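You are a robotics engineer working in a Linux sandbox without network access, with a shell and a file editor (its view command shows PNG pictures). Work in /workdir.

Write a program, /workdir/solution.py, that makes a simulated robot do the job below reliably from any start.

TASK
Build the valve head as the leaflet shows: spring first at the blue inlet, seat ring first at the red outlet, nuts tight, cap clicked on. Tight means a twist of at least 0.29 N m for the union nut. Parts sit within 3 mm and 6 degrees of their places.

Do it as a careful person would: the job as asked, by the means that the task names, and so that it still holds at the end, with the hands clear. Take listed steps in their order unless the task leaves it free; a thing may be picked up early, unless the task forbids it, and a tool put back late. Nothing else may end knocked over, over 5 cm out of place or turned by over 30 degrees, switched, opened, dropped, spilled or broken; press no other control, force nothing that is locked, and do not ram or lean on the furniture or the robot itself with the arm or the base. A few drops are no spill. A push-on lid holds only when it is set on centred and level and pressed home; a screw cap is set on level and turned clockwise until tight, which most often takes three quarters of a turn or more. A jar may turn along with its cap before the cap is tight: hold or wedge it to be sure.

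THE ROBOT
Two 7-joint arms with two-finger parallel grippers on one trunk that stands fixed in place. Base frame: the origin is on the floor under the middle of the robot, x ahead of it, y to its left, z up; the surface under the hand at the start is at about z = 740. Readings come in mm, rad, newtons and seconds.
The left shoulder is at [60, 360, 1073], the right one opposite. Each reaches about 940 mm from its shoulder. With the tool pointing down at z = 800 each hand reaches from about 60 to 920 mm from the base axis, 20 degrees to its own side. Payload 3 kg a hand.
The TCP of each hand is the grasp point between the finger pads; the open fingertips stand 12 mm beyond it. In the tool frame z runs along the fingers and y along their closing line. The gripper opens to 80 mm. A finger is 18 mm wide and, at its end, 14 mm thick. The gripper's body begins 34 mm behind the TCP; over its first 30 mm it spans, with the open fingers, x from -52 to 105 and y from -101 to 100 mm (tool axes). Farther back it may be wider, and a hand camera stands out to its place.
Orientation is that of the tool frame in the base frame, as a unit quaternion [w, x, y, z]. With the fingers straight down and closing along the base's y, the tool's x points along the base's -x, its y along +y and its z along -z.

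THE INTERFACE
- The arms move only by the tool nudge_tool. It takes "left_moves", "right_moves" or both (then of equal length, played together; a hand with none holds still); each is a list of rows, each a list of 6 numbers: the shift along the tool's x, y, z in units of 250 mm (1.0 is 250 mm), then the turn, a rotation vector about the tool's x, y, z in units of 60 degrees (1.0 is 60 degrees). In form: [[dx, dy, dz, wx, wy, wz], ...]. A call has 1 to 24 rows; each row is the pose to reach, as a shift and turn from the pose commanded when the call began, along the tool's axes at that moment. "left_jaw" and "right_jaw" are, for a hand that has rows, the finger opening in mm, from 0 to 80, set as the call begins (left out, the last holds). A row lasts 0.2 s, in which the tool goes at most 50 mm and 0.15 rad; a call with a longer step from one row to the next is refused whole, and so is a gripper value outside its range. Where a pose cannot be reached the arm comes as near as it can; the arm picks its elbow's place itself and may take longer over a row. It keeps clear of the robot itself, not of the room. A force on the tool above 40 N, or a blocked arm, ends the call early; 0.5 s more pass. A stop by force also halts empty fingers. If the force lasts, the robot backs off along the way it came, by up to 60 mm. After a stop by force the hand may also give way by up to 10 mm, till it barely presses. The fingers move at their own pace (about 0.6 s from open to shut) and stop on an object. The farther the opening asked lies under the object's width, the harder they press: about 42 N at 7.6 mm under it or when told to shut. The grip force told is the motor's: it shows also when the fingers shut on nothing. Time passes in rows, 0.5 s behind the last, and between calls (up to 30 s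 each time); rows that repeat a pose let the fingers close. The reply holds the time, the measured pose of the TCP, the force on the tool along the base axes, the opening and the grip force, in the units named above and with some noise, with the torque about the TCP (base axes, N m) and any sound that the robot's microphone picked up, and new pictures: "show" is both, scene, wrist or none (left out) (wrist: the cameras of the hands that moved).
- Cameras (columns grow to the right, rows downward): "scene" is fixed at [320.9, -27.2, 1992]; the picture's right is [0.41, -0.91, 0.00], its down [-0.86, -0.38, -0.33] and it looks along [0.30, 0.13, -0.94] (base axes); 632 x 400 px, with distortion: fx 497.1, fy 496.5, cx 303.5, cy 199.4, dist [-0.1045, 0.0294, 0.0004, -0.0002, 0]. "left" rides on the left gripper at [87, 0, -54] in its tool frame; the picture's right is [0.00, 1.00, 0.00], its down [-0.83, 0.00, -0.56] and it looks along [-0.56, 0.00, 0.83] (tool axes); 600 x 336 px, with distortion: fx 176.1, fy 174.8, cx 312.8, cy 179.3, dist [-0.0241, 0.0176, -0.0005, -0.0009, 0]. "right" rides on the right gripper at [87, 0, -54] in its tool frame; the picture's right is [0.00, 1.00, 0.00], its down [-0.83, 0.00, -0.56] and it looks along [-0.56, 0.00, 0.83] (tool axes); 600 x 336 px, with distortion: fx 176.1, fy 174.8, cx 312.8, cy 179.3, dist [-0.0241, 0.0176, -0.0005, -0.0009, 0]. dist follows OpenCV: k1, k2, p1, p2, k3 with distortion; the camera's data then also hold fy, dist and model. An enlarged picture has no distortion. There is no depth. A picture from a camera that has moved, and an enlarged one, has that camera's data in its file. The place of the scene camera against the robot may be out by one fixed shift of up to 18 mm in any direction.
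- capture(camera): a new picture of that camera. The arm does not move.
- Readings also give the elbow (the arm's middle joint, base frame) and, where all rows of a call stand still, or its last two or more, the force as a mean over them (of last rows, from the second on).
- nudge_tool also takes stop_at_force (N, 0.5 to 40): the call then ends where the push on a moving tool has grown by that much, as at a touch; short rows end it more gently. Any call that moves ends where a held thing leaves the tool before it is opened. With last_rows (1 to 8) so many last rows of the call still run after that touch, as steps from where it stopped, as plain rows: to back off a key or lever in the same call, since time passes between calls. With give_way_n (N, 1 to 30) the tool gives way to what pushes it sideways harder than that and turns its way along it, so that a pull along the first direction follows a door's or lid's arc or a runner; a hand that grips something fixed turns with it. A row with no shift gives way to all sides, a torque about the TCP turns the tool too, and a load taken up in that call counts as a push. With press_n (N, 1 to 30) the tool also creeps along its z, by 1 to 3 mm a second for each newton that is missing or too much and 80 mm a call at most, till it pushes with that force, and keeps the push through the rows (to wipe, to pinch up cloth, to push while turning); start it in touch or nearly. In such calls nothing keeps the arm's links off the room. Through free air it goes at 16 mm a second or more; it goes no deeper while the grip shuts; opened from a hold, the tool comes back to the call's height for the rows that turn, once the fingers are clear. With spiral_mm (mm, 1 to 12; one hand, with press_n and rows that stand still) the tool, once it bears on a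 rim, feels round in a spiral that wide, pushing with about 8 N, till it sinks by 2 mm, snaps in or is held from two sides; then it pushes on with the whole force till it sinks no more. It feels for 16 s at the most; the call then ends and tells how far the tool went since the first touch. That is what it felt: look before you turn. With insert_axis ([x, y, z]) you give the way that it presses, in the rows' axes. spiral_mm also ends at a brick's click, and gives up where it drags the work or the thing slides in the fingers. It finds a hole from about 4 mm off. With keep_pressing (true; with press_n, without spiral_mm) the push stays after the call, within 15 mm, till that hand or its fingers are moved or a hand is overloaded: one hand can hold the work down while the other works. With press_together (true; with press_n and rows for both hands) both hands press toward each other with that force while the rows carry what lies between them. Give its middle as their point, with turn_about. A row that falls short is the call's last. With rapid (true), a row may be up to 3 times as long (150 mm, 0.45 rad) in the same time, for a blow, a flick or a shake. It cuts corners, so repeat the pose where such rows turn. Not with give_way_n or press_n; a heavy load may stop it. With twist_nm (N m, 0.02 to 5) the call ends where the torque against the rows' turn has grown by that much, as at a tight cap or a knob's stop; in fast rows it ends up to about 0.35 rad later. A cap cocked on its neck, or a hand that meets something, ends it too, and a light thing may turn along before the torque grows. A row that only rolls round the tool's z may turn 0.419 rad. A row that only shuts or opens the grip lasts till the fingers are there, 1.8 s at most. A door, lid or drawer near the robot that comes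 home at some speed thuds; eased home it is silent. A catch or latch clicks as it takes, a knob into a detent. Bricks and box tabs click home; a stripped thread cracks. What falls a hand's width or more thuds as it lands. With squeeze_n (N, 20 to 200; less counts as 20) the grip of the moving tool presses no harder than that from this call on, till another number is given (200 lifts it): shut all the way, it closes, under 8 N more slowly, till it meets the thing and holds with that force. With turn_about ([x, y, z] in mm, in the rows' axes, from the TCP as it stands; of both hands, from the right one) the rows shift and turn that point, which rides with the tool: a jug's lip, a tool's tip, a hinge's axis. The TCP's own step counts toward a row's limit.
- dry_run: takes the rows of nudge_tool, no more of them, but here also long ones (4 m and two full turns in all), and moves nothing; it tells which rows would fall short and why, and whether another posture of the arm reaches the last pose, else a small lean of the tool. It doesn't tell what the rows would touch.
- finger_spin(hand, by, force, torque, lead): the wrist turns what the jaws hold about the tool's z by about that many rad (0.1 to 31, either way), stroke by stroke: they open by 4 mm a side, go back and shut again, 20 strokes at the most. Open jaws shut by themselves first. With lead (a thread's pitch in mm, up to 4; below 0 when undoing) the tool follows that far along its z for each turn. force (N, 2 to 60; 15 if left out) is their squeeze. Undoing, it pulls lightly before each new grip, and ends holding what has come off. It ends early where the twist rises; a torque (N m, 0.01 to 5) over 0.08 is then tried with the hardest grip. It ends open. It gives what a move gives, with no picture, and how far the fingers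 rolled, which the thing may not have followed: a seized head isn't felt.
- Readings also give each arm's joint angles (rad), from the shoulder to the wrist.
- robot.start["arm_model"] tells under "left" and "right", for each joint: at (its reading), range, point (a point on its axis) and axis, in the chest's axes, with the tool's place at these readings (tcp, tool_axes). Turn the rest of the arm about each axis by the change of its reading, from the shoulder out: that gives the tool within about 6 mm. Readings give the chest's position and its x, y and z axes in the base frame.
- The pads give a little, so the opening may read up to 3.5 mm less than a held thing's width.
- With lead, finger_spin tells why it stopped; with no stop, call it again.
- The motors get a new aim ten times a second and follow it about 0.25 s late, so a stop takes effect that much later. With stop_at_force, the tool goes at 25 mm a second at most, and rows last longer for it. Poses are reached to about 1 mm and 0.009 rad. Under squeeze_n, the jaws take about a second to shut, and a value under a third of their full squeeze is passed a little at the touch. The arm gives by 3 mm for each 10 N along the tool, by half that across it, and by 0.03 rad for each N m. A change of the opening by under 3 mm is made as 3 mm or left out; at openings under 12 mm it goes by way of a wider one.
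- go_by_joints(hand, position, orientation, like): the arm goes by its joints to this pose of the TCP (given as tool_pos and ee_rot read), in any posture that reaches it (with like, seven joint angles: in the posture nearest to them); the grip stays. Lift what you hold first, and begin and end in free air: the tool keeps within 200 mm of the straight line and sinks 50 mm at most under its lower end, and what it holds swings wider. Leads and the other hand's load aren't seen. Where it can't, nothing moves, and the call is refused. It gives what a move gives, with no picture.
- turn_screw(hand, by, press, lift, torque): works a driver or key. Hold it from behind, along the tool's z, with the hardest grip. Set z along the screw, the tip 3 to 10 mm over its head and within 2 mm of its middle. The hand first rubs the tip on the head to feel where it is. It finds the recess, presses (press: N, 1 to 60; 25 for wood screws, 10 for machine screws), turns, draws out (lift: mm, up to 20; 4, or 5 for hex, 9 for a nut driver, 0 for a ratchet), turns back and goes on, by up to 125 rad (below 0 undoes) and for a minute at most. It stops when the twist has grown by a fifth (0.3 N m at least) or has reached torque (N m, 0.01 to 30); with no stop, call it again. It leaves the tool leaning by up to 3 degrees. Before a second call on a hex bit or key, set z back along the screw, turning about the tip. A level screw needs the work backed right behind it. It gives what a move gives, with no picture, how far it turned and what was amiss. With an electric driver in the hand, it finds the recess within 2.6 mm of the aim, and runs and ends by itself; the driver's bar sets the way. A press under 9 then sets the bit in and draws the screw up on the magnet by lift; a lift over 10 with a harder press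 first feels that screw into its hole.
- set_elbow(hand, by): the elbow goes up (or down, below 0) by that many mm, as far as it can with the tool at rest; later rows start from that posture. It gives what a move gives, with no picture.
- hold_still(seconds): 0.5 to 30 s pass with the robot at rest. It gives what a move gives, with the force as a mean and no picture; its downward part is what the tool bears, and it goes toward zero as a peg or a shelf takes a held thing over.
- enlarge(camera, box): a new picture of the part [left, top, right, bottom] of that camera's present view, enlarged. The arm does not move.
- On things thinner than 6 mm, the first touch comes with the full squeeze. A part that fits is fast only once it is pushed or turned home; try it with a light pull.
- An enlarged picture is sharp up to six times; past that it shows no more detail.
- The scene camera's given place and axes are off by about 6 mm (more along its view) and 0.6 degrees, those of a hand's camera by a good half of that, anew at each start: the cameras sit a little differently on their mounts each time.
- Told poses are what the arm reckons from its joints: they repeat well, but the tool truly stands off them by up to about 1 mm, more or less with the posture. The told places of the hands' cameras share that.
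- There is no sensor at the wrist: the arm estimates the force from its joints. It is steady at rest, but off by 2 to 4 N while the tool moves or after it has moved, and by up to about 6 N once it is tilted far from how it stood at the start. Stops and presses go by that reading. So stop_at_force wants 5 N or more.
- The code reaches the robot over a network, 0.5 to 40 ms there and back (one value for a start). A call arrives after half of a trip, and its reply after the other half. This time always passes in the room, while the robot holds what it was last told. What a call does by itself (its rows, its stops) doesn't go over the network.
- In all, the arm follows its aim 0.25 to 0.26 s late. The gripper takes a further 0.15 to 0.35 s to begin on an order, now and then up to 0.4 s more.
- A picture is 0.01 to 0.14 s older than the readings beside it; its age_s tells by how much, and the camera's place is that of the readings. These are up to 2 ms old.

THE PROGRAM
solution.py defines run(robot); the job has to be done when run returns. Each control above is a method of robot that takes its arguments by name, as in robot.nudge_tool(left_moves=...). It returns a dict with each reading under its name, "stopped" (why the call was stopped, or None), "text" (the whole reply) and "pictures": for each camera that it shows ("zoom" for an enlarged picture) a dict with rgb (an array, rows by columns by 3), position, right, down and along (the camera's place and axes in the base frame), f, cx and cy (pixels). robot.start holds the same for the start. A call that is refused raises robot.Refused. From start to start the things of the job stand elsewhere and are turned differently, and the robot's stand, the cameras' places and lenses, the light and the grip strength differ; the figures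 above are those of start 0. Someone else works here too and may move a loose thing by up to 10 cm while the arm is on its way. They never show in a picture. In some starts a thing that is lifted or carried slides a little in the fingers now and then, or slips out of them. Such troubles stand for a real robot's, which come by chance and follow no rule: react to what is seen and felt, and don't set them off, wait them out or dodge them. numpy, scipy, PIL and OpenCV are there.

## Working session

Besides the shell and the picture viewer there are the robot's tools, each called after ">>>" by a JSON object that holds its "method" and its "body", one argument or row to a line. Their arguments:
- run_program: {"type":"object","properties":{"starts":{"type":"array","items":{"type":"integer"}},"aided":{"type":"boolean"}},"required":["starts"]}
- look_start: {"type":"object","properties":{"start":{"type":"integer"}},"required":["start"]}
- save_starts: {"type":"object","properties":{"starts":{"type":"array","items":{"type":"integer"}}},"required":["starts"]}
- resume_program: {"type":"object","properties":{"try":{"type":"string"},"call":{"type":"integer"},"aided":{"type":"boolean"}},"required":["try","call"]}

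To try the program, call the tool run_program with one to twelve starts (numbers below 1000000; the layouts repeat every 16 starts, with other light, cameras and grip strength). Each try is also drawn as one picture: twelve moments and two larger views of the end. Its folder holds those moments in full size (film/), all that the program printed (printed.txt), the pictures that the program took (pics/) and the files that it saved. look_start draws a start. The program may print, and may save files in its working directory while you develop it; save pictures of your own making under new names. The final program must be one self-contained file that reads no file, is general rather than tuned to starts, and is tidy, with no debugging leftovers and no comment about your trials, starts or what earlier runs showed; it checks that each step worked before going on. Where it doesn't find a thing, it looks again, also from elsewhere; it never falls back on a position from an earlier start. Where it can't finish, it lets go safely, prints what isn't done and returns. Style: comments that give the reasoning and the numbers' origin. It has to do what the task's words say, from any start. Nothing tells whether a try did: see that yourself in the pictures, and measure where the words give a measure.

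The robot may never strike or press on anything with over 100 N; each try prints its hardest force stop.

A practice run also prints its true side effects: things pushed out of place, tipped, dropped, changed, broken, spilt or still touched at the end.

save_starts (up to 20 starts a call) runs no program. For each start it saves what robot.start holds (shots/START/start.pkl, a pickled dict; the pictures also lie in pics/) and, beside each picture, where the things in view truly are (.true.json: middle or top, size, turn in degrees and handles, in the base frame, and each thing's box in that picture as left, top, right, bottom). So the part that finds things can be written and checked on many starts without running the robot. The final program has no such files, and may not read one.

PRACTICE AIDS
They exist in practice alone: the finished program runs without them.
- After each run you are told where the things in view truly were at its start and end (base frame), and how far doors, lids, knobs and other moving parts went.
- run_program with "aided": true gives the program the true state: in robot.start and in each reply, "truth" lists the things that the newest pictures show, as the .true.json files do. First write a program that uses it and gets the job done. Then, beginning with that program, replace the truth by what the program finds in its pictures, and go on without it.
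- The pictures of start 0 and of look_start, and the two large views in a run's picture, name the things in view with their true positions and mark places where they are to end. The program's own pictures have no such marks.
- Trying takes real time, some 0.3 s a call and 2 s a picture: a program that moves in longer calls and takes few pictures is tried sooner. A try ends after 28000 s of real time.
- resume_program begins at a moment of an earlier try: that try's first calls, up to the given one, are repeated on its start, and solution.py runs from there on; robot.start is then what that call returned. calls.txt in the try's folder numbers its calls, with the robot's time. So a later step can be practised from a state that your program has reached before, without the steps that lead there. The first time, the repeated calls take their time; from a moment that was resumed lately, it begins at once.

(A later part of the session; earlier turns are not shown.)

```bash
cd /workdir; cat src/a_vision.py
```

```text
"""Build the valve head as its leaflet shows.

The hand camera surveys the bench and finds the parts by matching their outlines. Each part is
looked at again from close by, taken, checked in the fingers, sunk into its port and checked
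there. The nuts are turned down till the twist is read, and the cap is pressed till it is heard
to click. A part that has been moved, has slid or has fallen is sought and taken anew.

Lengths are in mm, angles in degrees, forces in N, and places in the base frame.
"""
import collections
import contextlib
import itertools

import cv2
import numpy as np
from scipy import ndimage
from scipy.optimize import least_squares
from scipy.spatial.transform import Rotation

# ---------------------------------------------------------------- geometry

EX, EY, UP = np.eye(3)


def turn(degrees):
    """Rotation matrix (or a stack of them) from a rotation vector in degrees."""
    return Rotation.from_rotvec(np.asarray(degrees, float), degrees=True).as_matrix()


def turn_of(matrix):
    """Rotation vector in degrees of a rotation matrix."""
    return Rotation.from_matrix(matrix).as_rotvec(degrees=True)


def turn_onto(a, b):
    """The shortest rotation that takes the unit vector a onto b."""
    axis = np.cross(a, b)
    return turn(unit(axis) * angle(a, b))


def norm(v):
    return np.linalg.norm(v, axis=-1)


def unit(v):
    return v / np.maximum(norm(v), 1e-9)[..., None]


def angle(a, b):
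    return float(np.degrees(np.arccos(np.clip(unit(a) @ unit(b), -1, 1))))


def level(v):
    """A vector without its height."""
    return v * np.array([1.0, 1.0, 0.0])


def heading(v):
    return float(np.degrees(np.arctan2(v[1], v[0])))


def toward(degrees):
    return turn(UP * degrees) @ EX


def circle(radius, height, count):
    """Points and tangents of a level circle about the z axis."""
    a = np.arange(count) * 2 * np.pi / count
    c, s = np.cos(a), np.sin(a)
    return np.c_[radius * c, radius * s, np.full(count, height)], np.c_[-s, c, 0 * a]


# ---------------------------------------------------------------- the parts' shapes

class Turned:
    """A part that is round about its z axis, with the origin half way up.

    `section` is its half section as (radius, height over the foot), anticlockwise; a third
    number marks the corners that show as a circle in a picture. `face` is the radius and
    height at which its colour shows from above. `narrowed` scales it along its y.
    """
    feature = "edge"
    CELL = 0.25

    def __init__(self, name, colour, face, section, narrowed=1.0):
        self.name, self.colour, self.face, self.section = name, colour, face, section
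        self.scale = np.array([1, narrowed, 1])
        corners = np.array([c[:2] for c in section], float)
        self.radius, self.height = corners.max(0)
        drawn = np.zeros((int(self.height / self.CELL) + 9, int(self.radius / self.CELL) + 9), np.uint8)
        cv2.fillPoly(drawn, [np.round(corners / self.CELL + [0, 4]).astype(np.int32)], 1)
        # Pared by half a millimetre, so that a surface does not hide its own edges.
        self.solid = cv2.erode(drawn, np.ones((5, 5), np.uint8)) > 0
        corners -= [0, self.height / 2]
        rims = [circle(r, z, max(16, int(2.2 * r))) for (r, z), c in zip(corners, section) if len(c) > 2]
        self.rim, self.rim_along = map(np.vstack, zip(*rims))
        self.walls, skin, facing = [], [], []
        for (r0, z0), (r1, z1) in zip(corners, np.roll(corners, -1, 0)):
            if z1 - z0 > 5 and abs(r1 - r0) < 1:
                self.walls += [((r0 + r1) / 2, z) for z in np.arange(z0 + 1.5, z1 - 1, 3)]
            if np.hypot(r1 - r0, z1 - z0) > 2.5 and r0 + r1 > 0:
                skin.append(circle((r0 + r1) / 2, (z0 + z1) / 2, 12)[0])
                facing.append(unit(circle(z1 - z0, r0 - r1, 12)[0]))
        self.skin, self.facing = np.vstack(skin), np.vstack(facing)

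    def outline(self, eye):
        """Points and tangents of the lines to be expected from `eye` (own frame)."""
        points, along = [self.rim], [self.rim_along]
        for r, z in self.walls:
            if np.hypot(*eye[:2]) > 2 * r:
                a = np.arctan2(eye[1], eye[0]) + np.array([1, -1]) * np.arccos(r / np.hypot(*eye[:2]))
                points.append(np.c_[r * np.cos(a), r * np.sin(a), [z, z]])
                along.append([UP, UP])
        return np.vstack(points) * self.scale, np.vstack(along) * self.scale

    def surface(self, eye):
        """Points and normals on its larger faces."""
        return self.skin * self.scale, self.facing

    def contains(self, points):
        col = (np.hypot(points[..., 0], points[..., 1] / self.scale[1]) / self.CELL + 0.5).astype(int)
        row = ((points[..., 2] + self.height / 2) / self.CELL + 4.5).astype(int)
        return self.solid[row.clip(0, len(self.solid) - 1), col.clip(0, self.solid.shape[1] - 1)]


class Ball:
    name, colour, face, feature, radius, height = "ball", "dark", (7, 11), "edge", 11.0, 22.0

    def outline(self, eye):
        points, along = circle(10.7, 1.0, 40)       # its dark outline looks 0.3 mm smaller than it is
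        frame = turn_onto(UP, unit(eye))
        return points @ frame.T, along @ frame.T

    def surface(self, eye):
        points = circle(8.0, 7.5, 12)[0] @ turn_onto(UP, unit(eye)).T
        return points, unit(points)

    def contains(self, points):
        return norm(points) < self.radius - 0.5


class Spring:
    """A barrel spring of 6.5 turns. Its wire shows as a bright line, not as two edges."""
    name, colour, face, feature, radius, height = "spring", "grey", (12, 11), "line", 15.0, 21.0

    def __init__(self):
        t = np.linspace(0, 6.5, 170)
        r = np.interp(np.minimum(t, 6.5 - t), [0.9, 2.0], [10.35, 14.05])
        z = np.interp(t, [0.7, 5.8], [-9.6, 9.6])
        self.wire = np.c_[r * np.cos(2 * np.pi * t), r * np.sin(2 * np.pi * t), z]
        self.along = unit(np.gradient(self.wire, axis=0))

    def outline(self, eye):
        return self.wire, self.along

    def surface(self, eye):
        return self.wire[::5], unit(eye - self.wire[::5])

    def contains(self, points):
        return np.zeros(points.shape[:-1], bool)


class Rack:
    """The bolted rack that the gaskets lie on, with the origin under the middle of its plate."""
    name, colour, feature = "rack", "white", "edge"
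    # The plate and four rails as middle, half sizes and height; two cups and two bolts likewise.
    BLOCKS = [(0, 0, 30, 106.5, 5.7)] + [(x, y, 2.4, 22, 14) for x in (-9, 9) for y in (12.5, 70.5)]
    DISCS = [(0, -37.7, 8.9, 12.3), (0, -80.7, 8.9, 12.3), (22, 98.5, 5, 10), (-22, -98.5, 5, 10)]

    def __init__(self):
        points, along = [], []
        for x, y, a, b, z in self.BLOCKS:
            corners = np.array([(-a, -b, 0), (a, -b, 0), (a, b, 0), (-a, b, 0)]) + [x, y, z]
            for start, end in zip(corners, np.roll(corners, -1, 0)):
                points.append(np.linspace(start, end, min(int(norm(end - start) / 3), 30) + 4)[1:-1])
                along.append(np.tile(unit(end - start), (len(points[-1]), 1)))
        for (x, y, _, z), radius in itertools.product(self.DISCS[:2], (8.9, 5.9)):
            rim, tangents = circle(radius, z, 20)
            points.append(rim + [x, y, 0])
            along.append(tangents)
        self.lines = np.vstack(points), np.vstack(along)

    def outline(self, eye):
        return self.lines

    def contains(self, points):
        return np.zeros(points.shape[:-1], bool)

    def relief(self, points, margin):
        """Its height under the points, with everything widened by the margin."""
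        u, v = points[..., 0], points[..., 1]
        return np.max([z * ((abs(u - x) < a + margin) & (abs(v - y) < b + margin)) for x, y, a, b, z in self.BLOCKS]
                      + [z * (np.hypot(u - x, v - y) < r + margin) for x, y, r, z in self.DISCS], axis=0)


class Fingers:
    """The two fingers in the tool frame, as things that hide what lies behind them."""

    def __init__(self, gap):
        self.gap = gap

    def contains(self, points):
        side = np.abs(points[..., 1]) - self.gap / 2
        return (np.abs(points[..., 0]) < 10) & (side > 0.3) & (side < 25) & (points[..., 2] < 13)


# The sizes were measured in enlarged pictures of the parts, to about 0.1 mm.
SPRING, BALL, RACK = Spring(), Ball(), Rack()
RING = Turned("seat ring", "white", (11.5, 12), [
    (7.4, 1.7, 1), (8.9, 0), (14.3, 0), (15, 0.9, 1), (15, 11.1, 1), (14.3, 12), (8.9, 12), (7.4, 10.3, 1)])
GASKET = Turned("gasket", "red", (15, 4), [
    (11.9, 0.6, 1), (12.4, 0), (17.4, 0), (18, 0.6, 1), (18, 3.4, 1), (17.4, 4), (12.4, 4), (11.9, 3.4, 1)])
OVAL = Turned("gasket", "red", GASKET.face, GASKET.section, narrowed=24 / 36)     # as the fingers squash it
TAIL = Turned("hose tail", "metal", (14, 7), [
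    (6.9, 0, 1), (17.9, 0, 1), (17.9, 7, 1), (10.1, 7, 1), (10.1, 40), (9, 44.4, 1), (8.5, 45), (6.9, 44.8, 1)])
NOZZLE = Turned("nozzle", "metal", (14, 7), [
    (3.9, 0, 1), (17.9, 0, 1), (17.9, 7, 1), (9.5, 7, 1), (9.5, 25, 1), (6, 28), (5.9, 52.8, 1), (5.2, 54),
    (3.9, 53.8, 1)])
NUT = Turned("union nut", "metal", (19, 18), [
    (22.3, 0, 1), (26, 0), (27, 1, 1), (27, 17), (26.1, 18, 1), (11.45, 17.6, 1), (11.45, 14), (22.3, 14)])
CAP = Turned("cap", "yellow", (6, 20), [
    (6.4, 0, 1), (9.5, 0, 1), (9.5, 18.3, 1), (8.1, 20, 1), (0, 20), (0, 15.5), (6.4, 15.5)])
PORT = Turned("port", "metal", (22, 32), [
    (5.85, 0), (22, 0), (22, 25), (22.01, 38), (22, 65.1), (21.3, 66, 1), (19.5, 66, 1), (18.4, 64.8, 1), (18.4, 60),
    (16.6, 60, 1), (15.4, 58.8, 1), (15.4, 14), (5.85, 14)])
PORT.walls = []         # its polished side mirrors the mat and shows no outline


class Thing:
    """A shape at a place: its middle and its axes in the base frame, and how well it matched."""
    certain = False     # whether it has been made out from several sides at close range

    def __init__(self, shape, at, axes=np.eye(3), score=0.0):
        self.shape, self.at, self.axes, self.score = shape, np.array(at, float), axes, score

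    @property
    def axis(self):
        return self.axes[:, 2]

    @property
    def tilt(self):
        return angle(self.axis, UP)

    @property
    def top(self):
        return self.at + self.axis * self.shape.height / 2

    @property
    def foot(self):
        return self.at - self.axis * self.shape.height / 2

    @property
    def extent(self):
        """How far it reaches from its middle: sideways, and up or down."""
        radius, half, sine, cosine = self.shape.radius, self.shape.height / 2, norm(level(self.axis)), abs(self.axis[2])
        return max(radius, radius * cosine + half * sine), half * cosine + radius * sine * (self.shape is not BALL)

    def own(self, points):
        return (points - self.at) @ self.axes

    def placed(self, points):
        return points @ self.axes.T + self.at


# ---------------------------------------------------------------- pictures

MAT_TINT = np.array([-0.26, -0.11])     # log(R/G) and log(B/G) of the green mat, less those of grey


def tint(rgb):
    """log(R/G), log(B/G) and log(G): a colour cast or the exposure only shifts these."""
    r, g, b = np.moveaxis(np.log(cv2.GaussianBlur(rgb.astype(np.float32), (0, 0), 0.8) + 4), 2, 0)
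    return np.dstack([r - g, b - g, g])


class View:
    """An enlarged picture (it has no distortion) and the camera that took it."""

    def __init__(self, picture, mount, mat, fingers):
        self.rgb, self.f = picture["rgb"], picture["f"]
        self.middle = np.array([picture["cx"], picture["cy"]])
        u, _, vt = np.linalg.svd(np.c_[picture["right"], picture["down"], picture["along"]])
        self.told = np.array(picture["position"], float), u @ vt
        self.mat, self.fingers, self.fields = mat, fingers, {}
        self.correct(mount)

    def correct(self, mount):
        """Apply the camera's error on its mount: shift (mm) and turn (degrees) in its own axes."""
        at, axes = self.told
        self.eye, self.axes = at + axes @ mount[:3], axes @ turn(mount[3:])

    def pixel(self, points):
        q = (points - self.eye) @ self.axes
        return self.middle + self.f * q[..., :2] / np.maximum(q[..., 2:], 1.0)

    def shows(self, points, margin=2):
        p = self.pixel(points)
        return ((p > margin) & (p < np.array(self.rgb.shape[1::-1]) - 1 - margin)).all(-1)

    def scale(self, point):
        """Pixels to the millimetre at that point."""
        return self.f / max((point - self.eye) @ self.axes[:, 2], 1.0)

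    def sample(self, image, points):
        """The image's values at a (rows, columns, 3) array of points."""
        return cv2.remap(image, self.pixel(points).astype(np.float32), None, cv2.INTER_LINEAR)

    def unhidden(self, points, things):
        """Which points are in the picture, with none of the things and no finger before them."""
        rays = points[:, None] + unit(self.eye - points)[:, None] * np.arange(0.8, 64, 1.2)[:, None]
        seen = self.shows(points)
        for thing in (*things, self.fingers):
            seen &= ~thing.shape.contains(thing.own(rays)).any(1)
        return seen

    def paint(self, colour):
        """Mask of the pixels of that colour, judged against the mat's tint in this camera."""
        if colour not in self.fields:
            shade = tint(self.rgb)
            red, blue = np.moveaxis(shade[..., :2] - self.mat + MAT_TINT, 2, 0)
            is_mat = np.hypot(red - MAT_TINT[0], blue - MAT_TINT[1]) < 0.13
            light = shade[..., 2] - np.median(shade[..., 2][is_mat] if is_mat.mean() > 0.05 else shade[..., 2])
            grey = (np.hypot(red, blue) < 0.2) & ~is_mat
            masks = dict(mat=is_mat, metal=grey & (light > -0.5), grey=grey, white=grey & (light > 0.3),
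                         dark=grey & (light < -0.35), red=(red > 0.5) & (red > -blue),
                         yellow=(blue < -0.6) & (red < 0.45), blue=(blue > 0.3) & (red < -0.2))
            self.fields.update({name: mask.astype(np.float32) for name, mask in masks.items()})
        return self.fields[colour]

    def lines(self, feature):
        """Thin lines of weight 0 to 1 as complex numbers, with twice their normal's angle.

        Doubling the angle makes light-to-dark and dark-to-light alike, as it must be for
        polished metal, and lets unordered clutter cancel out.
        """
        image = cv2.GaussianBlur(np.sqrt(self.rgb.astype(np.float32) / 255 + 0.02), (0, 0), 0.9)
        if feature == "edge":
            square = ((cv2.Sobel(image, -1, 1, 0) + 1j * cv2.Sobel(image, -1, 0, 1)) ** 2).mean(2) / 64
            strength, slope = np.sqrt(np.abs(square)), np.sqrt(square) * 2e4
            thin = cv2.Canny(slope.real.astype(np.int16), slope.imag.astype(np.int16), 30, 30, L2gradient=True) > 0
        else:
            grey = cv2.GaussianBlur(image.mean(2), (0, 0), 0.7)
            xx, yy, xy = (cv2.Sobel(grey, -1, *order) / 4 for order in ((2, 0), (0, 2), (1, 1)))
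            square = -(xx - yy + 2j * xy)
            strength = np.maximum(np.abs(square) - xx - yy, 0) / 2 * (xx + yy < 0)
            across = np.exp(0.5j * np.angle(square))
            rows, cols = np.indices(grey.shape, np.float32)
            thin = np.all([strength >= cv2.remap(strength, cols + s * across.real, rows + s * across.imag,
                                                 cv2.INTER_LINEAR) for s in (1, -1)], axis=0)
        grain = np.percentile(np.sqrt(np.abs(square)) if feature == "edge" else np.abs(square), 30)
        weight = np.clip((strength - 2 * grain) / max(4 * grain, 0.008), 0, 1)
        return thin * weight * np.exp(1j * np.angle(square))

    def field(self, shape, blur):
        """The lines smeared by about `blur` pixels, scaled so that a clear one peaks at 1.

        For a part of a vivid colour, only the lines that touch this colour count."""
        vivid = shape.colour if shape.colour in ("red", "yellow") else None
        step = max(0, round(2 * np.log2(blur / 0.9)))
        key = shape.feature, vivid, step
        if shape.feature not in self.fields:
            lines = self.lines(shape.feature)
            self.fields[shape.feature] = np.dstack([lines.real, lines.imag]).astype(np.float32)
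        if key not in self.fields:
            lines, sigma = self.fields[shape.feature], 0.9 * 2 ** (step / 2)
            if vivid:
                lines = lines * cv2.dilate(self.paint(vivid), np.ones((7, 7)))[..., None]
            self.fields[key] = cv2.GaussianBlur(lines, (0, 0), sigma) * 2.5 * sigma
        return self.fields[key]


class Matcher:
    """Scores small moves of a thing: the share of its visible outline that the views confirm."""

    def __init__(self, thing, views, others=()):
        self.thing, self.seen = thing, []
        for view in views:
            points, along = thing.shape.outline(thing.own(view.eye))
            points, along = thing.placed(points), along @ thing.axes.T
            keep = view.unhidden(points, [thing, *others])
            if keep.sum() >= 12:
                points = points[keep]
                x, y = unit(view.pixel(points + 0.05 * along[keep]) - view.pixel(points)).T
                self.seen.append((view, points - thing.at, np.c_[y * y - x * x, -2 * x * y]))

    def scores(self, moves, blur):
        """`moves` are rows of a shift (mm) and a turn about the middle (degrees); blur in mm."""
        total, count = np.zeros(len(moves)), 1e-9
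        turns = turn(moves[:, 3:]).transpose(0, 2, 1) if moves[:, 3:].any() else np.eye(3)
        for view, points, normal in self.seen:
            field = view.field(self.thing.shape, blur * view.scale(self.thing.at))
            found = view.sample(field, points @ turns + (self.thing.at + moves[:, :3])[:, None])
            total += np.minimum((found * normal).sum(2), 1).sum(1)
            count += len(points)
        return total / count

    def moved(self, move, score):
        return Thing(self.thing.shape, self.thing.at + move[:3], turn(move[3:]) @ self.thing.axes, float(score))


def colour_share(thing, view, others=()):
    """The share of the thing's visible faces that has its colour."""
    points, facing = thing.shape.surface(thing.own(view.eye))
    points, facing = thing.placed(points), facing @ thing.axes.T
    keep = view.unhidden(points, [thing, *others]) & ((unit(view.eye - points) * facing).sum(1) > 0.3)
    if thing.shape.colour == "metal" and thing.tilt < 30:
        keep &= facing[:, 2] > 0.8      # polished sides mirror the mat
    colour = "grey" if thing.shape.colour == "white" and 30 < thing.tilt < 150 else thing.shape.colour    # in shade
    return float(view.sample(view.paint(colour), points[keep][None]).mean()) if keep.any() else 0.0


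def shifts(*vectors):
    return [np.r_[v, 0, 0, 0] for v in vectors]


def turns(*vectors):
    return [np.r_[0, 0, 0, v] for v in vectors]


def search(thing, views, reach, others=(), plane=(EX, EY), step=0.8, spun=True):
    """The best match on a grid of places round the thing. A spring that may have been spun
    about its axis is also tried all round."""
    ticks = np.arange(-round(reach / step), round(reach / step) + 1) * step
    grid = np.array(list(itertools.product(ticks, ticks))) @ np.array(shifts(*plane))
    best = []
    for spin in range(0, 360, 30 if thing.shape is SPRING and spun else 360):
        matcher = Matcher(Thing(thing.shape, thing.at, thing.axes @ turn(UP * spin)), views, others)
        scores = matcher.scores(grid, 0.7 * step)
        best.append(matcher.moved(grid[scores.argmax()], scores.max()))
    return max(best, key=lambda t: t.score)


def refine(thing, views, freedoms=(), others=(), plane=(EX, EY)):
    """Climb to the best match near the thing, in the plane and along the further freedoms.

    Each freedom is a move of the size by which the thing may be off. Random moves are drawn
    round the best ones so far, which copes with freedoms that look much alike in a picture.
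    """
    moves = shifts(*(0.6 * v for v in plane)) + list(freedoms)
    if thing.shape is SPRING:
        moves += turns(12 * thing.axis)
    moves = np.array(moves)
    dice = np.random.default_rng(0)
    spread = np.eye(len(moves))
    for blur in (0.7, 0.4, 0.22):
        matcher, middle = Matcher(thing, views, others), np.zeros(len(moves))
        for _ in range(4):
            trials = dice.multivariate_normal(middle, spread, 40 * len(moves))
            best = trials[np.argsort(-matcher.scores(trials @ moves, blur))[:len(trials) // 7]]
            spread = 0.3 * spread + (best - middle).T @ (best - middle) / len(best)
            middle = best.mean(0)
        thing = matcher.moved(middle @ moves, matcher.scores((middle @ moves)[None], 0.3)[0])
    return thing


def lies(shape):
    """Orientations in which a part may have come to lie, close enough together to start a search from.
    The flanged parts lie with their tips down by 15 degrees; only the nut and the cap can lie upside down."""
    if shape is BALL:
        return [np.eye(3)]
    tilts = {0: 1, 20: 6, 45: 10, 70: 14}
    tilts.update({104: 30} if shape in (TAIL, NOZZLE) else {90: 24})
    tilts.update({135: 10, 160: 6, 180: 1} if shape in (NUT, CAP) else {})
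    return [turn(tilt * toward(360 * n / count)) for tilt, count in tilts.items() for n in range(count)]
```

```bash
cd /workdir; sed -n 269,290p src/d_job.py; sed -n 145,226p src/c_bench.py; cat src/b_robot.py | sed -n 60,277p
```

```text
    def forget(self, shape, at):
        """A part has gone missing there: strike all of its shape off the list, so that they are sought anew."""
        self.trails[shape] = at
        self.bench.loose = [thing for thing in self.bench.loose if thing.shape is not shape]

    # ------------------------------------------------------------ picking up

    def grip_at(self, hand, thing, axes):
        """The grip with these axes, and a cost for what it lacks."""
        shape = thing.shape
        if thing.tilt > 50:
            # One that has fallen over is taken round its middle (the nozzle where it is still
            # thick), or as little higher as keeps the fingertips off the ground.
            at, y = thing.foot + min(shape.height / 2, 23) * thing.axis, axes[:, 1]
            gap = max(HOLDS[shape].width + 12, 2 * shape.radius + 6)
            swept = at + np.vstack([fingers(gap), fingers(HOLDS[shape].width)]) @ axes.T
            rise = max((self.bench.ground(swept, 3) - swept[:, 2]).max() + 1.5, 0) / (1 - y[2] ** 2)
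            return Grip(hand, at + rise * (UP - y * y[2]), axes, gap), 3 * max(rise - 7, 0) ** 2 + 20 * abs(y[2])
        if shape is not GASKET:
            at = thing.foot + HOLDS[shape].tips * thing.axis - TIP * axes[:, 2]
            askew = abs(axes[2, 1]) * (thing.tilt <= 3)     # then one finger comes lower than the other
            return Grip(hand, at + 10 * askew * UP, axes, HOLDS[shape].width + 22), 200 * askew
        rack = RACK.relief(self.rack.own(points), margin) if self.rack else 0
        return self.top + np.maximum(rack, self.body(points, margin))

    def standing(self, shape, at):
        """A part that stands on the mat there."""
        return Thing(shape, level(at) + UP * (self.top + shape.height / 2))

    def stands(self, thing):
        """Whether it stands upright on the mat, as far as pictures tell."""
        return thing.tilt < 8 and abs(thing.foot[2] - self.top) < 2.5 and self.ground(thing.at, 6) == self.top

    def fits_in(self, thing):
        """Whether a part could be there: not in the ground, and not where another one is."""
        points = thing.placed(thing.shape.outline(300 * UP)[0])
        others = self.neighbours(thing)
        sunk = points[:, 2] < np.minimum(self.ground(points, -2), self.top + 28) - 3
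        for other in others:
            sunk |= other.shape.contains(other.own(points))
        return sunk.mean() < 0.1 and all(norm(other.at - thing.at) > 12 for other in others)

    def identify(self, shape, near, reach, views):
        """A part within reach of that place, however it lies and on whatever; None if there is none.

        Every orientation is sought in each view at the heights of the mat, the block and the ports.
        A single view hardly tells the height, so each find is then slid along its ray till all agree."""
        found, lifts = [], (4, 30, 60) if self.body(near, reach) else (4,)
        for view, axes, lift in itertools.product(views, lies(shape), lifts):
            guess = Thing(shape, near, axes)
            guess.at[2] = self.top + lift + guess.extent[1]
            guess = search(guess, [view], reach, step=2.0, spun=False)
            ray = (view.eye - guess.at) / (view.eye - guess.at)[2]
            moves, matcher = np.array(shifts(*np.outer(np.arange(-16, 17), ray))), Matcher(guess, views)
            scores = matcher.scores(moves, 1.4)
            found.append(matcher.moved(moves[scores.argmax()], scores.max()))
        matches = []
        for guess in [thing for thing in sorted(found, key=lambda thing: -thing.score) if self.fits_in(thing)][:8]:
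            others = self.neighbours(guess)
            for size in (1, 0.5):
                freedoms = shifts(1.5 * size * UP) + turns(*8 * size * guess.axes.T[:2]) * (shape is not BALL)
                guess = refine(search(guess, views, 3, others), views, freedoms, others)
            if self.fits_in(guess) and np.median([colour_share(guess, view, others) for view in views]) > 0.25:
                matches.append(guess)
        least = 0.33 if shape is GASKET else 0.4        # edge-on, its lines run into each other
        return max((thing for thing in matches if thing.score > least), key=lambda thing: thing.score, default=None)

    def strays(self, views):
        """The places where something that isn't listed has come to lie on the mat."""
        seen = np.any([view.shows(self.cells(10)) for view in views], axis=0)
        new = self.cover(views) * seen * self.bare * (self.heights(6, 0) <= self.top + 1)
        new = ndimage.gaussian_filter(new, 3)
        return list(self.cells(0)[(new > 0.25) & (new == ndimage.maximum_filter(new, 25))])

    def room(self, without=None):
        """How far each cell is from anything that isn't bare mat."""
        free = (self.heights(0, without=without) <= self.top + 1) & ~self.edge
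        return ndimage.distance_transform_edt(free) * self.CELL

    @staticmethod
    def shift(stack, by):
        for thing in stack:
            thing.at = thing.at + by

    def take_stock(self, views, wanted, mistaken):
        """List the loose parts anew; `wanted` holds the shape of each part still to be fitted."""
        if not self.rack:
            self.find_rack(views)
        self.clutter &= (self.body(self.cells(0), 22) == 0) & (self.ground(self.cells(0), 12) == self.top)
        # The gaskets lie on a rack, 6 to 14 mm up. Where shapes compete for a place, the larger
        # has an advantage: the hole of a nut may pass for a ball, but not the other way round.
        found = [thing for shape in set(wanted) for lift in ((11, 0) if shape is GASKET else (0,))
                 for thing in self.find(shape, views, lift) if thing.score > 0.4
                 and not any(other.shape is shape and norm(level(other.at - thing.at)) < 9 for other in mistaken)]
        found.sort(key=lambda thing: -thing.score - 0.01 * max(thing.shape.radius, 18))
        found += [thing for thing in self.loose if not any(view.shows(thing.at, 30) for view in views)]
        self.loose = []
        for thing in found:
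            if len(self.listed(thing.shape)) < wanted.count(thing.shape) and all(
                    norm(level(thing.at - other.at)) > 0.8 * (thing.shape.radius + other.shape.radius)
                    for other in self.loose):
                self.note(thing)

    def heights(self, margin, clutter=70, without=None, astray=0):
class Hand:
    """One arm with its gripper and camera."""

    def __init__(self, rig, side):
        self.rig, self.side = rig, side
        self.sign = 1 if side == "left" else -1
        self.shoulder = np.array([60.0, 360.0 * self.sign, 1073.0])
        self.aim = self.at, self.axes       # the commanded pose, from which rows are reckoned
        picture = rig.robot.start["pictures"][side]
        self.lens = picture["f"], np.array([picture["cx"], picture["cy"]]), np.array(picture["rgb"].shape[1::-1])
        self.camera_axes = self.axes.T @ np.c_[picture["right"], picture["down"], picture["along"]]
        self.mount, self.calibrated = np.zeros(6), False
        self.mat = None                     # the mat's tint in this camera
        self.load, self.load_gap = None, 0  # what it holds, in the tool frame, and at which opening

    def read(self, name):
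        return np.array(self.rig.reading[f"{self.side}_{name}"], float)

    @property
    def at(self):
        return self.read("tool_pos")

    @property
    def axes(self):
        return Rotation.from_quat(np.roll(self.read("ee_rot"), -1)).as_matrix()

    @property
    def gap(self):
        return float(self.read("finger_gap"))

    @property
    def held(self):
        """The load in the base frame."""
        return Thing(self.load.shape, self.at + self.axes @ self.load.at, self.axes @ self.load.axes)

    @held.setter
    def held(self, thing):
        self.load = Thing(thing.shape, (thing.at - self.at) @ self.axes, self.axes.T @ thing.axes, thing.score)

    def outline(self, jaw=None):
        """Points on the hand and its load, in the tool frame, with the fingers as they are and will be."""
        points = [HULL, fingers(self.gap), fingers(self.gap if jaw is None else jaw)]
        if self.load:
            radius, half = self.load.shape.radius, self.load.shape.height / 2
            points += [self.load.placed(circle(r, z, 16)[0]) for r in (radius, radius / 2) for z in (-half, half)]
        return np.vstack(points)

    # The last joint stands at about (yaw - bearing from the shoulder), mirrored for the right
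    # arm, and runs from -209 to 119 degrees. Paths are laid in that angle so as never to wrap.
    def split(self, at, axes):
        """A tool orientation as the last joint's angle and a lean (a level rotation vector)."""
        lean = turn_onto(-UP, axes[:, 2])
        roll = self.sign * (heading(-lean.T @ axes[:, 0]) - heading(at - self.shoulder))
        return (roll + 225) % 360 - 225, turn_of(lean)

    def join(self, at, roll, lean):
        return turn(lean) @ posture(self.sign * roll + heading(at - self.shoulder))

    def wrist(self, at, axes):
        """Where the wrist's joints meet: 207 mm up the tool, and 88 aside toward the shoulder."""
        z = axes[:, 2]
        out = unit(level(at - 207 * z - self.shoulder))
        return at - 207 * z - 88 * unit(out - (out @ z) * z)

    def placed(self, at, axes, outline=HULL):
        """The outline at that pose, and the underside of the wrist, which comes low when the tool
        leans. The forearm bulges out by 70 mm on the wrist's inner side."""
        wrist = self.wrist(at, axes)
        inward = self.sign * unit(np.cross(axes[:, 2], at - wrist))
        return np.vstack([outline @ axes.T + at, wrist + BOWL, wrist + 70 * inward + BOWL])

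    def reaches(self, at, axes):
        """Whether the arm gets there with its elbow up, judged from its links: 327 mm to the elbow
        and 393 to the wrist. Some 10 mm and degrees are kept in hand."""
        z, span, wrist = axes[:, 2], at - self.shoulder, self.wrist(at, axes) - self.shoulder
        length, out = norm(wrist), unit(level(wrist))
        # The forearm isn't to swing out beyond both shoulder and hand, where a wall may stand.
        if not 230 + 100 * norm(level(z)) < length < 708 or self.sign * wrist[1] > max(self.sign * span[1], 0) + 30:
            return False
        # The forearm's axis is 12 degrees steeper than the line from elbow to wrist. The tool can
        # lean outward by 33 degrees more than that axis, but only as long as it doesn't lean aside too.
        slope = angle(wrist, -UP) - np.degrees(np.arccos((length ** 2 + 393 ** 2 - 327 ** 2) / (786 * length))) - 12
        across = np.cross(out, UP)
        bend = slope - np.degrees(np.arctan2(z @ out, -z[2]))
        if bend < min(1.5 * abs(90 - angle(z, across)) - 22, 5):
            return False
        # Leaning aside turns the forearm, and the last joint has to make up for that.
        upright = turn_onto(z, -UP)
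        twist = heading(upright @ turn(slope * across) @ -UP) - heading(span) if bend > 5 else 0
        roll = self.split(at, axes)[0]
        return -188 < roll < 98 and -195 < roll - self.sign * ((twist + 180) % 360 - 180) < 105

    def near(self, at, axes):
        """Whether the tool has got to that pose, give or take what friction explains several times over."""
        return norm(self.at - at) < 12 and norm(turn_of(self.axes @ axes.T)) < 6

    def line(self, start, end, step=45.0, turn_step=8.0):
        """The poses of a straight move, one to a row."""
        (roll0, lean0), (roll1, lean1) = self.split(*start), self.split(*end)
        swing = abs(roll1 - roll0) + norm(lean1 - lean0) + angle(level(start[0] - self.shoulder),
                                                                 level(end[0] - self.shoulder))
        count = int(max(norm(end[0] - start[0]) / step, swing / turn_step)) + 1
        poses = []
        for share in np.arange(1, count + 1) / count:
            at = start[0] + share * (end[0] - start[0])
            poses.append((at, self.join(at, roll0 + share * (roll1 - roll0), lean0 + share * (lean1 - lean0))))
        return poses

    def play(self, poses, trust=0.3, jaw=None, **options):
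        """Run through the poses; False if the move was stopped or a pose was out of reach.

        The commanded pose is not told, so it is reckoned, and drawn toward the measured one by
        the share `trust`. In touch that is 0, or the arm's give would be asked for again and again.
        """
        if jaw is not None:
            options[f"{self.side}_jaw"] = float(jaw)
        for first in range(0, len(poses), 16):
            # Should the arm have fallen behind, it catches up in rows of its own.
            (at, axes), part = self.aim, poses[first:first + 16]
            part = (self.line(self.aim, part[0], 48, 8.4)[:-1] + part)[:24]
            rows = [np.r_[(p - at) @ axes / 250, turn_of(axes.T @ r) / 60].tolist() for p, r in part]
            reply = self.rig.call("nudge_tool", **{f"{self.side}_moves": rows}, **options)
            if reply["stopped"] or "out of reach" in reply["text"]:
                self.aim = self.at, self.axes
                return False
            at, axes = part[-1]
            self.aim = at + trust * (self.at - at), turn(trust * turn_of(self.axes @ axes.T)) @ axes
        return True

    def go_by_joints(self, at, axes, like):
        quaternion = np.roll(Rotation.from_matrix(axes).as_quat(), 1)
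        with contextlib.suppress(Mishap):       # then the arm stays as it is
            self.rig.call("go_by_joints", hand=self.side, position=at.tolist(), orientation=quaternion.tolist(),
                          like=np.asarray(like, float).tolist())

    def tuck(self, slack):
        """Swing the elbow in if it has strayed by more than `slack` degrees of the first joint.
        False if it is still astray, as it stays while the upper arm stands upright.

        Rolling the tool lets the elbow drift sideways, and a wall stands some 70 mm from it.
        The first joint is held up to 10 degrees off the wrist's bearing, to the side that
        brings the elbow inward: that changes with the lean of the upper arm (second joint).
        """
        if angle(self.axes[:, 2], -UP) > 27 and self.sign * self.read("elbow")[1] < 385:
            return True     # with the tool leaning far, the arm may need its elbow where it has put it
        joints = np.full(7, np.inf)
        for _ in range(4):
            before, joints = joints, np.degrees(self.read("joint angles"))
            bearing = -self.sign * heading(self.at - 207 * self.axes[:, 2] - self.shoulder)
            error = bearing + np.clip(joints[1] / 3, -10, 10) - joints[0]
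            if abs(error) < slack or abs(joints[0] - before[0]) < 3:
                break
            # In steps of 25 degrees at most, so that the tool hardly leaves its place.
            change = np.clip(error, -25, 25) * np.array([1, 0, -1.1, 0, joints[1] / 45, 0, -abs(joints[1]) / 80])
            self.go_by_joints(*self.aim, np.radians(joints + change))
        return abs(error) < slack + 8

    def unwind(self, at):
        """Go up and over to a place in free air, and there take a posture like the one at the start."""
        for corner in (level(self.at) + UP * max(at[2], self.at[2]), at):
            self.move(corner, self.axes)
        self.go_by_joints(at, DOWN, self.rig.robot.start[f"{self.side}_joint angles"])
        self.aim = self.at, self.axes

    def sweep(self, way):
        """Follow the corners of a way through free air, minding the elbow, the more so far out.
        False if the arm was stopped or could not follow."""
        poses = [pose for leg in zip([self.aim, *way], way) for pose in self.line(*leg, 35, 8)]
        while poses:
            count = 9 if self.tuck(6 if max(self.sign * at[1] for at, _ in poses) > 150 else 20) else 3
            part, poses = poses[:count], poses[count:]
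            if not (self.near(*self.aim) and self.play(part) and self.near(*part[-1])):
                self.aim = self.at, self.axes
                return False
        return True

    def move(self, at, axes=None, step=45.0, turn_step=8.0, **options):
        """A straight move, with one more row to come to rest in."""
        poses = self.line(self.aim, (at, self.aim[1] if axes is None else axes), step, turn_step)
        return self.play(poses + poses[-1:], **options)

    def feel(self, at, axes=None, step=4.0, force=7.0, trust=0.3):
        """A slow move that ends at a touch (the force reading is off by up to 4 N while moving)."""
        return self.move(at, axes, step, trust=trust, stop_at_force=force)

    def settle(self, at, axes, within=0.6):
        """Joint friction leaves the tool up to 1 mm off its aim: correct that in small moves."""
        for _ in range(5):
            if norm(level(at - self.at)) < within and abs(at[2] - self.at[2]) < 1.3 * within:
                break
            self.move(at, axes, trust=0.6)

    def open(self, gap):
        for _ in range(3):
            if abs(self.gap - gap) > 3:     # the gripper makes no smaller change
                self.play([self.aim] * 2, trust=0, jaw=gap)

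    def shut(self, force):
        """Close with that force and wait till the fingers stand."""
        for _ in range(4):
            self.play([self.aim] * 2, trust=0, jaw=0, squeeze_n=force)
            if self.read("grip_force") > 10:
                break

    def look(self, point, radius):
        """An enlarged picture that takes in `radius` mm round the point."""
        f, middle, size = self.lens
        q = ((point - self.at) @ self.axes - CAMERA) @ self.camera_axes
        half = np.array([1.8, 1.0]) * np.clip(f * radius * norm(q) / q[2] ** 2, 28, size[1] / 2.1)
        centre = np.clip(middle + f * q[:2] / q[2], half, size - half)
        reply = self.rig.call("enlarge", camera=self.side, box=np.r_[centre - half, centre + half].tolist())
        return View(reply["pictures"]["zoom"], self.mount, self.mat, Thing(Fingers(self.gap), self.at, self.axes))


def viewpoint(target, axes, distance, slant):
    """Where the TCP must be for the camera to see the target `slant` degrees off the fingers'
    direction. The picture is free from -9 degrees to 47, where the fingertips begin."""
    return target - axes @ (CAMERA + distance * (turn(-EY * slant) @ UP))
```

```bash
cd /workdir; cat src/z_debug.py; cat dev/c.sh; ls runs | tail -20
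```

```text
# ================= DEV ONLY =================
import pickle, time, traceback, builtins
_log=open('log.txt','w'); _T0=time.time(); _tiles=[]; _rec=[]; _job=None; _ctx=['']
def dbg(*a):
    _log.write(' '.join(str(x) for x in a)+'\n'); _log.flush()
def print(*a):
    dbg('PRINT',*a); builtins.print(*a)
def _r(x,n=1): return np.round(np.asarray(x,float),n).tolist()
_NM={'spring':'valve spring','ball':'valve ball','seat ring':'seat ring','gasket':'red gasket','hose tail':'barbed hose tail','nozzle':'filling nozzle','union nut':'union nut','cap':'nozzle cap','port':'valve head body'}
_truth=[]; _seen={}; _elb=[0]
_call=Rig.call
def _mycall(self,name,**k):
    t=time.time(); r=_call(self,name,**k)
    if r.get('truth') and name=='enlarge':
        _truth[:]=r['truth']
        for t in _truth:
            if t['name'] in _NM.values() and t['name']!='valve ball' and 8<t['tilt']<172:
                k=(t['name'],tuple(t['centre']))
                if k not in _seen: dbg('  TILTED',k,t['tilt'])
                _seen[k]=1
    if name=='go_by_joints':
        s=k['hand']; ex=[l[:110] for l in r['text'].split('\n') if not l.startswith(('left','right','chest','clock','stops so far','truth','hardest'))]
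        dbg(f"    mv tuck t={r['clock']:.1f} p={r[s+'_tool_pos']} q {_r(np.degrees(r[s+'_joint angles'][:3]),0)} like {_r(np.degrees(k['like'][:3]),0)} el {_r(r[s+'_elbow'],0)} {ex or ''}")
    if 'left_elbow' in r: _elb[0]=max(_elb[0],r['left_elbow'][1])
    if name=='nudge_tool':
        s='left' if 'left_moves' in k else 'right'
        ex=[l[:150] for l in r['text'].split('\n') if not l.startswith(('left_','right_','left joints','right joints','chest','clock','stops so far','truth','hardest'))]
        o={a:b for a,b in k.items() if 'moves' not in a}
        dbg(f"    mv {s[0]} t={r['clock']:.1f} n={len(k[s+'_moves'])} {o or ''} p={r[s+'_tool_pos']} gap {r[s+'_finger_gap']}/{r[s+'_grip_force']} F {r[s+'_ft_force']} Tz {r[s+'_torque'][2]} el {_r(r[s+'_elbow'],0)} {ex or ''}")
    _mycall.n+=1
    return r
_mycall.n=0
Rig.call=_mycall
_near=Hand.near
def _mynear(self,at,axes):
    d,a=norm(self.at-at),norm(turn_of(self.axes@axes.T))
    if d>4 or a>2: dbg(f'  OFF {d:.1f} mm {a:.1f} deg joints',_r(np.degrees(self.read("joint angles")),0))
    return _near(self,at,axes)
Hand.near=_mynear
_strays=Bench.strays
def _mystrays(self,views):
    r=_strays(self,views); dbg('  strays',[_r(a[:2],0) for a in r]); return r
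Bench.strays=_mystrays
_sweep=Hand.sweep
def _mysweep(self,way):
    r=_sweep(self,way); a=angle(self.axes[:,2],-UP)
    if a>23: dbg('  LEAN',round(a),'roll',round(self.split(self.at,self.axes)[0]),self.reaches(self.at,self.axes),'joints',_r(np.degrees(self.read("joint angles")),0))
    return r
Hand.sweep=_mysweep
_move=Hand.move
def _mymove(self,at,axes=None,step=45.0,turn_step=8.0,**o):
    r=_move(self,at,axes,step,turn_step,**o)
    if _ctx[-1]=='screw' and turn_step<4 and _truth:
        tz=self.read('torque')[2]; rd=self.rig.reading; self.look(self.at,120); self.rig.reading=rd
        n=[t for t in _truth if t['name']=='union nut' and norm(level(self.at-t['centre']))<10]; b=[t for t in _truth if t['name']=='valve head body']
        dbg('  TW cmd %.1f tool %.1f'%(heading(-axes[:,0]),heading(-self.axes[:,0])),'nut',n and n[0]['yaw'],'body',b and b[0]['yaw'],'Tz',tz)
    return r
Hand.move=_mymove
def _draw(v,t,others,size=300):
    half=t.shape.radius+10+t.shape.height/6
    c=v.pixel(t.at); k=size/(2*half*v.scale(t.at))
    M=np.array([[k,0,size/2-k*c[0]],[0,k,size/2-k*c[1]]]); im=cv2.warpAffine(v.rgb,M,(size,size),flags=cv2.INTER_CUBIC)
    for _,pts,_ in Matcher(t,[v],others).seen:
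        for u in v.pixel(pts+t.at): cv2.circle(im,tuple(np.round((M@np.r_[u,1])*16).astype(int)),14,(255,0,255),-1,cv2.LINE_AA,4)
    return im
_refine=refine
def refine(thing,views,freedoms=(),others=(),plane=(EX,EY)):
    m=_refine(thing,views,freedoms,others,plane)
    if m.shape is RACK:
        dbg(f"  rack {_r(m.at)} yaw {heading(m.axes[:,0]):.1f} score {m.score:.2f}"); return m
    tr=[t for t in _truth if t['name']==_NM[m.shape.name]]
    if _ctx[-1]=='hunt':
        dbg(f"  try {_r(m.at)} tilt {m.tilt:.1f} score {m.score:.2f} col {[round(colour_share(m,v,others),2) for v in views]}"); return m
    tr=min(tr,key=lambda t:norm(m.at-t['centre'])) if tr else None
    cs=colour_share(m,views[-1],others)
    dbg(f"  fit#{len(_tiles)} [{_ctx[-1]}] {m.shape.name} at {_r(m.at)} tilt {m.tilt:.1f} score {m.score:.2f} col {cs:.2f}", f"| err {_r(m.at-tr['centre'])} tilt {tr['tilt']}" if tr and m.shape is not PORT else '')
    im=_draw(views[-1],m,others); cv2.putText(im,f"{len(_tiles)} {_ctx[-1]} {m.score:.2f}",(3,14),0,0.5,(255,255,0),1); _tiles.append(im)
    v=views[-1]
    _rec.append(dict(ctx=_ctx[-1],shape=m.shape.name,start=(thing.at,thing.axes),end=(m.at,m.axes,m.score),others=[(o.shape.name,o.at.copy(),o.axes) for o in others],truth=tr,
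        view=dict(rgb=cv2.imencode('.png',v.rgb)[1],f=v.f,middle=v.middle,eye=v.eye,axes=v.axes,told=v.told,mat=v.mat,fingers=(v.fingers.shape.gap,v.fingers.at,v.fingers.axes))))
    return m
def _nm(x): return x if isinstance(x,str) else f'{x.shape.name} {x.colour}' if isinstance(x,Step) else getattr(x,'name',None)
def _wrap(name,post=None):
    f=getattr(Job,name)
    def g(self,*a,**k):
        _ctx.append(name)
        if name not in('check_load','align','calibrate'): dbg(f"> {name} {[_nm(x) for x in a if _nm(x)]} call {_mycall.n} real {time.time()-_T0:.0f}")
        try: r=f(self,*a,**k)
        finally: _ctx.pop()
        if post: post(self,r,*a)
        return r
    setattr(Job,name,g)
def _stock(self,*a): dbg('  loose',[(t.shape.name,_r(t.at,0),round(t.score,2)) for t in self.bench.loose]); dbg('  ports',{c:_r(s[0].at) for c,s in self.bench.stacks.items()},'top',self.bench.top)
for _n,_p in dict(begin=_stock,survey=None,calibrate=lambda s,r,m,*a:dbg('  mount',_r(s.hand.mount,2),'mark',_r(m.top,2)),touch=lambda s,r,*a:dbg('  top',s.bench.top),locate=None,
    plan=lambda s,g,t:dbg('  grip',g.hand.side,_r(g.at),'yaw',round(heading(-g.axes[:,0])),'pitch',round(np.degrees(np.arcsin(-g.axes[2,0]))),'lack %.1f'%s.grip_at(g.hand,t,g.axes)[1]),examine=None,pick=None,
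    close_on=lambda s,r,*a:dbg('  load',_r(s.hand.load.at,2),'gap',s.hand.gap),check_load=lambda s,r:dbg('  load',_r(s.hand.load.at,2),s.ready),hunt=lambda s,r,*a:dbg('  hunt',_r(a[1],0),a[2],'->',r and (_r(r.at),round(r.tilt),round(r.score,2)),'truth',[(t['centre'],t['tilt']) for t in _truth if t['name']==_NM[a[0].name]]),set_down=None,shove=None,doubt=None,align=None,insert=None,screw=None,click=None,inspect=None,confirm=None,prod=None,centre=None,fit=None).items(): _wrap(_n,_p)
_identify=Bench.identify; _hunts=[]
def _ident(self,shape,near,reach,views):
    t=time.process_time(); r=_identify(self,shape,near,reach,views); dbg('  identify cpu %.1f'%(time.process_time()-t))
    _hunts.append(dict(shape=shape.name,near=near,reach=reach,truth=list(_truth),top=self.top,rack=self.rack and (self.rack.at,self.rack.axes),
        loose=[(o.shape.name,o.at.copy(),o.axes) for o in self.loose],stacks={c:[(o.shape.name,o.at.copy(),o.axes) for o in s] for c,s in self.stacks.items()},
        views=[dict(rgb=cv2.imencode('.png',v.rgb)[1],f=v.f,middle=v.middle,eye=v.eye,axes=v.axes,told=v.told,mat=v.mat,fingers=(v.fingers.shape.gap,v.fingers.at,v.fingers.axes)) for v in views]))
    return r
Bench.identify=_ident
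def _save():
    pickle.dump(_hunts,open('hunts.pkl','wb'))
    n=len(_tiles); cols=6
    for k in range(0,n,36):
        T=_tiles[k:k+36]; T=T+[np.zeros_like(T[0])]*(-len(T)%cols)
        cv2.imwrite(f'sheet{k//36}.jpg',np.vstack([np.hstack(T[i:i+cols]) for i in range(0,len(T),cols)])[...,::-1])
    pickle.dump(_rec,open('rec.pkl','wb'))
    if _job:
        b=_job.bench; h=b.heights(0)-b.top
        cv2.imwrite('map.png',np.clip(h*2,0,255).astype(np.uint8)[::-1,::-1])
def run(robot):
    global _job
    _job=Job(robot)
    try: _job.run()
    except Exception: print(traceback.format_exc()[-1500:])
    finally:
        try:
            if _truth and not _job.steps:
                h=_job.hand; c=np.mean([s[0].top for s in _job.bench.stacks.values()],axis=0); _job.view(c,posture(0),250,10,100)
                builtins.print('FINAL',[(t['name'][-6:],int(t['centre'][2]),t['tilt']) for t in _truth if norm(level(c-t['centre']))<60]); _job.park(h)
        except Exception as e: print(e)
        _save(); dbg('elbow max',_elb[0],'calls',_mycall.n,'real',time.time()-_T0,'cpu',time.process_time(),'rss',__import__('resource').getrusage(0).ru_maxrss//1024)
c () 
{ 
    sed -n "$2,$3p" runs/$1/log.txt | sed 's/ el \[[^]]*\]//; s/ real [0-9]*//; s/stopped in row/row/; s/ (left hand)//; s/the force on the tool changed by.*/FORCE/; s/{.stop_at_force.: [0-9.]*}/feel/; s/^ *//' | cut -c1-165
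}
053_start43
054_start24
054_start40
054_start43
054_start47
054_start59
055_start1600
055_start1601
055_start1602
055_start1603
055_start1604
055_start1605
055_start1606
056_start1600
056_start1603
056_start1606
056_start1607
056_start1608
056_start1609
056_start1610
```

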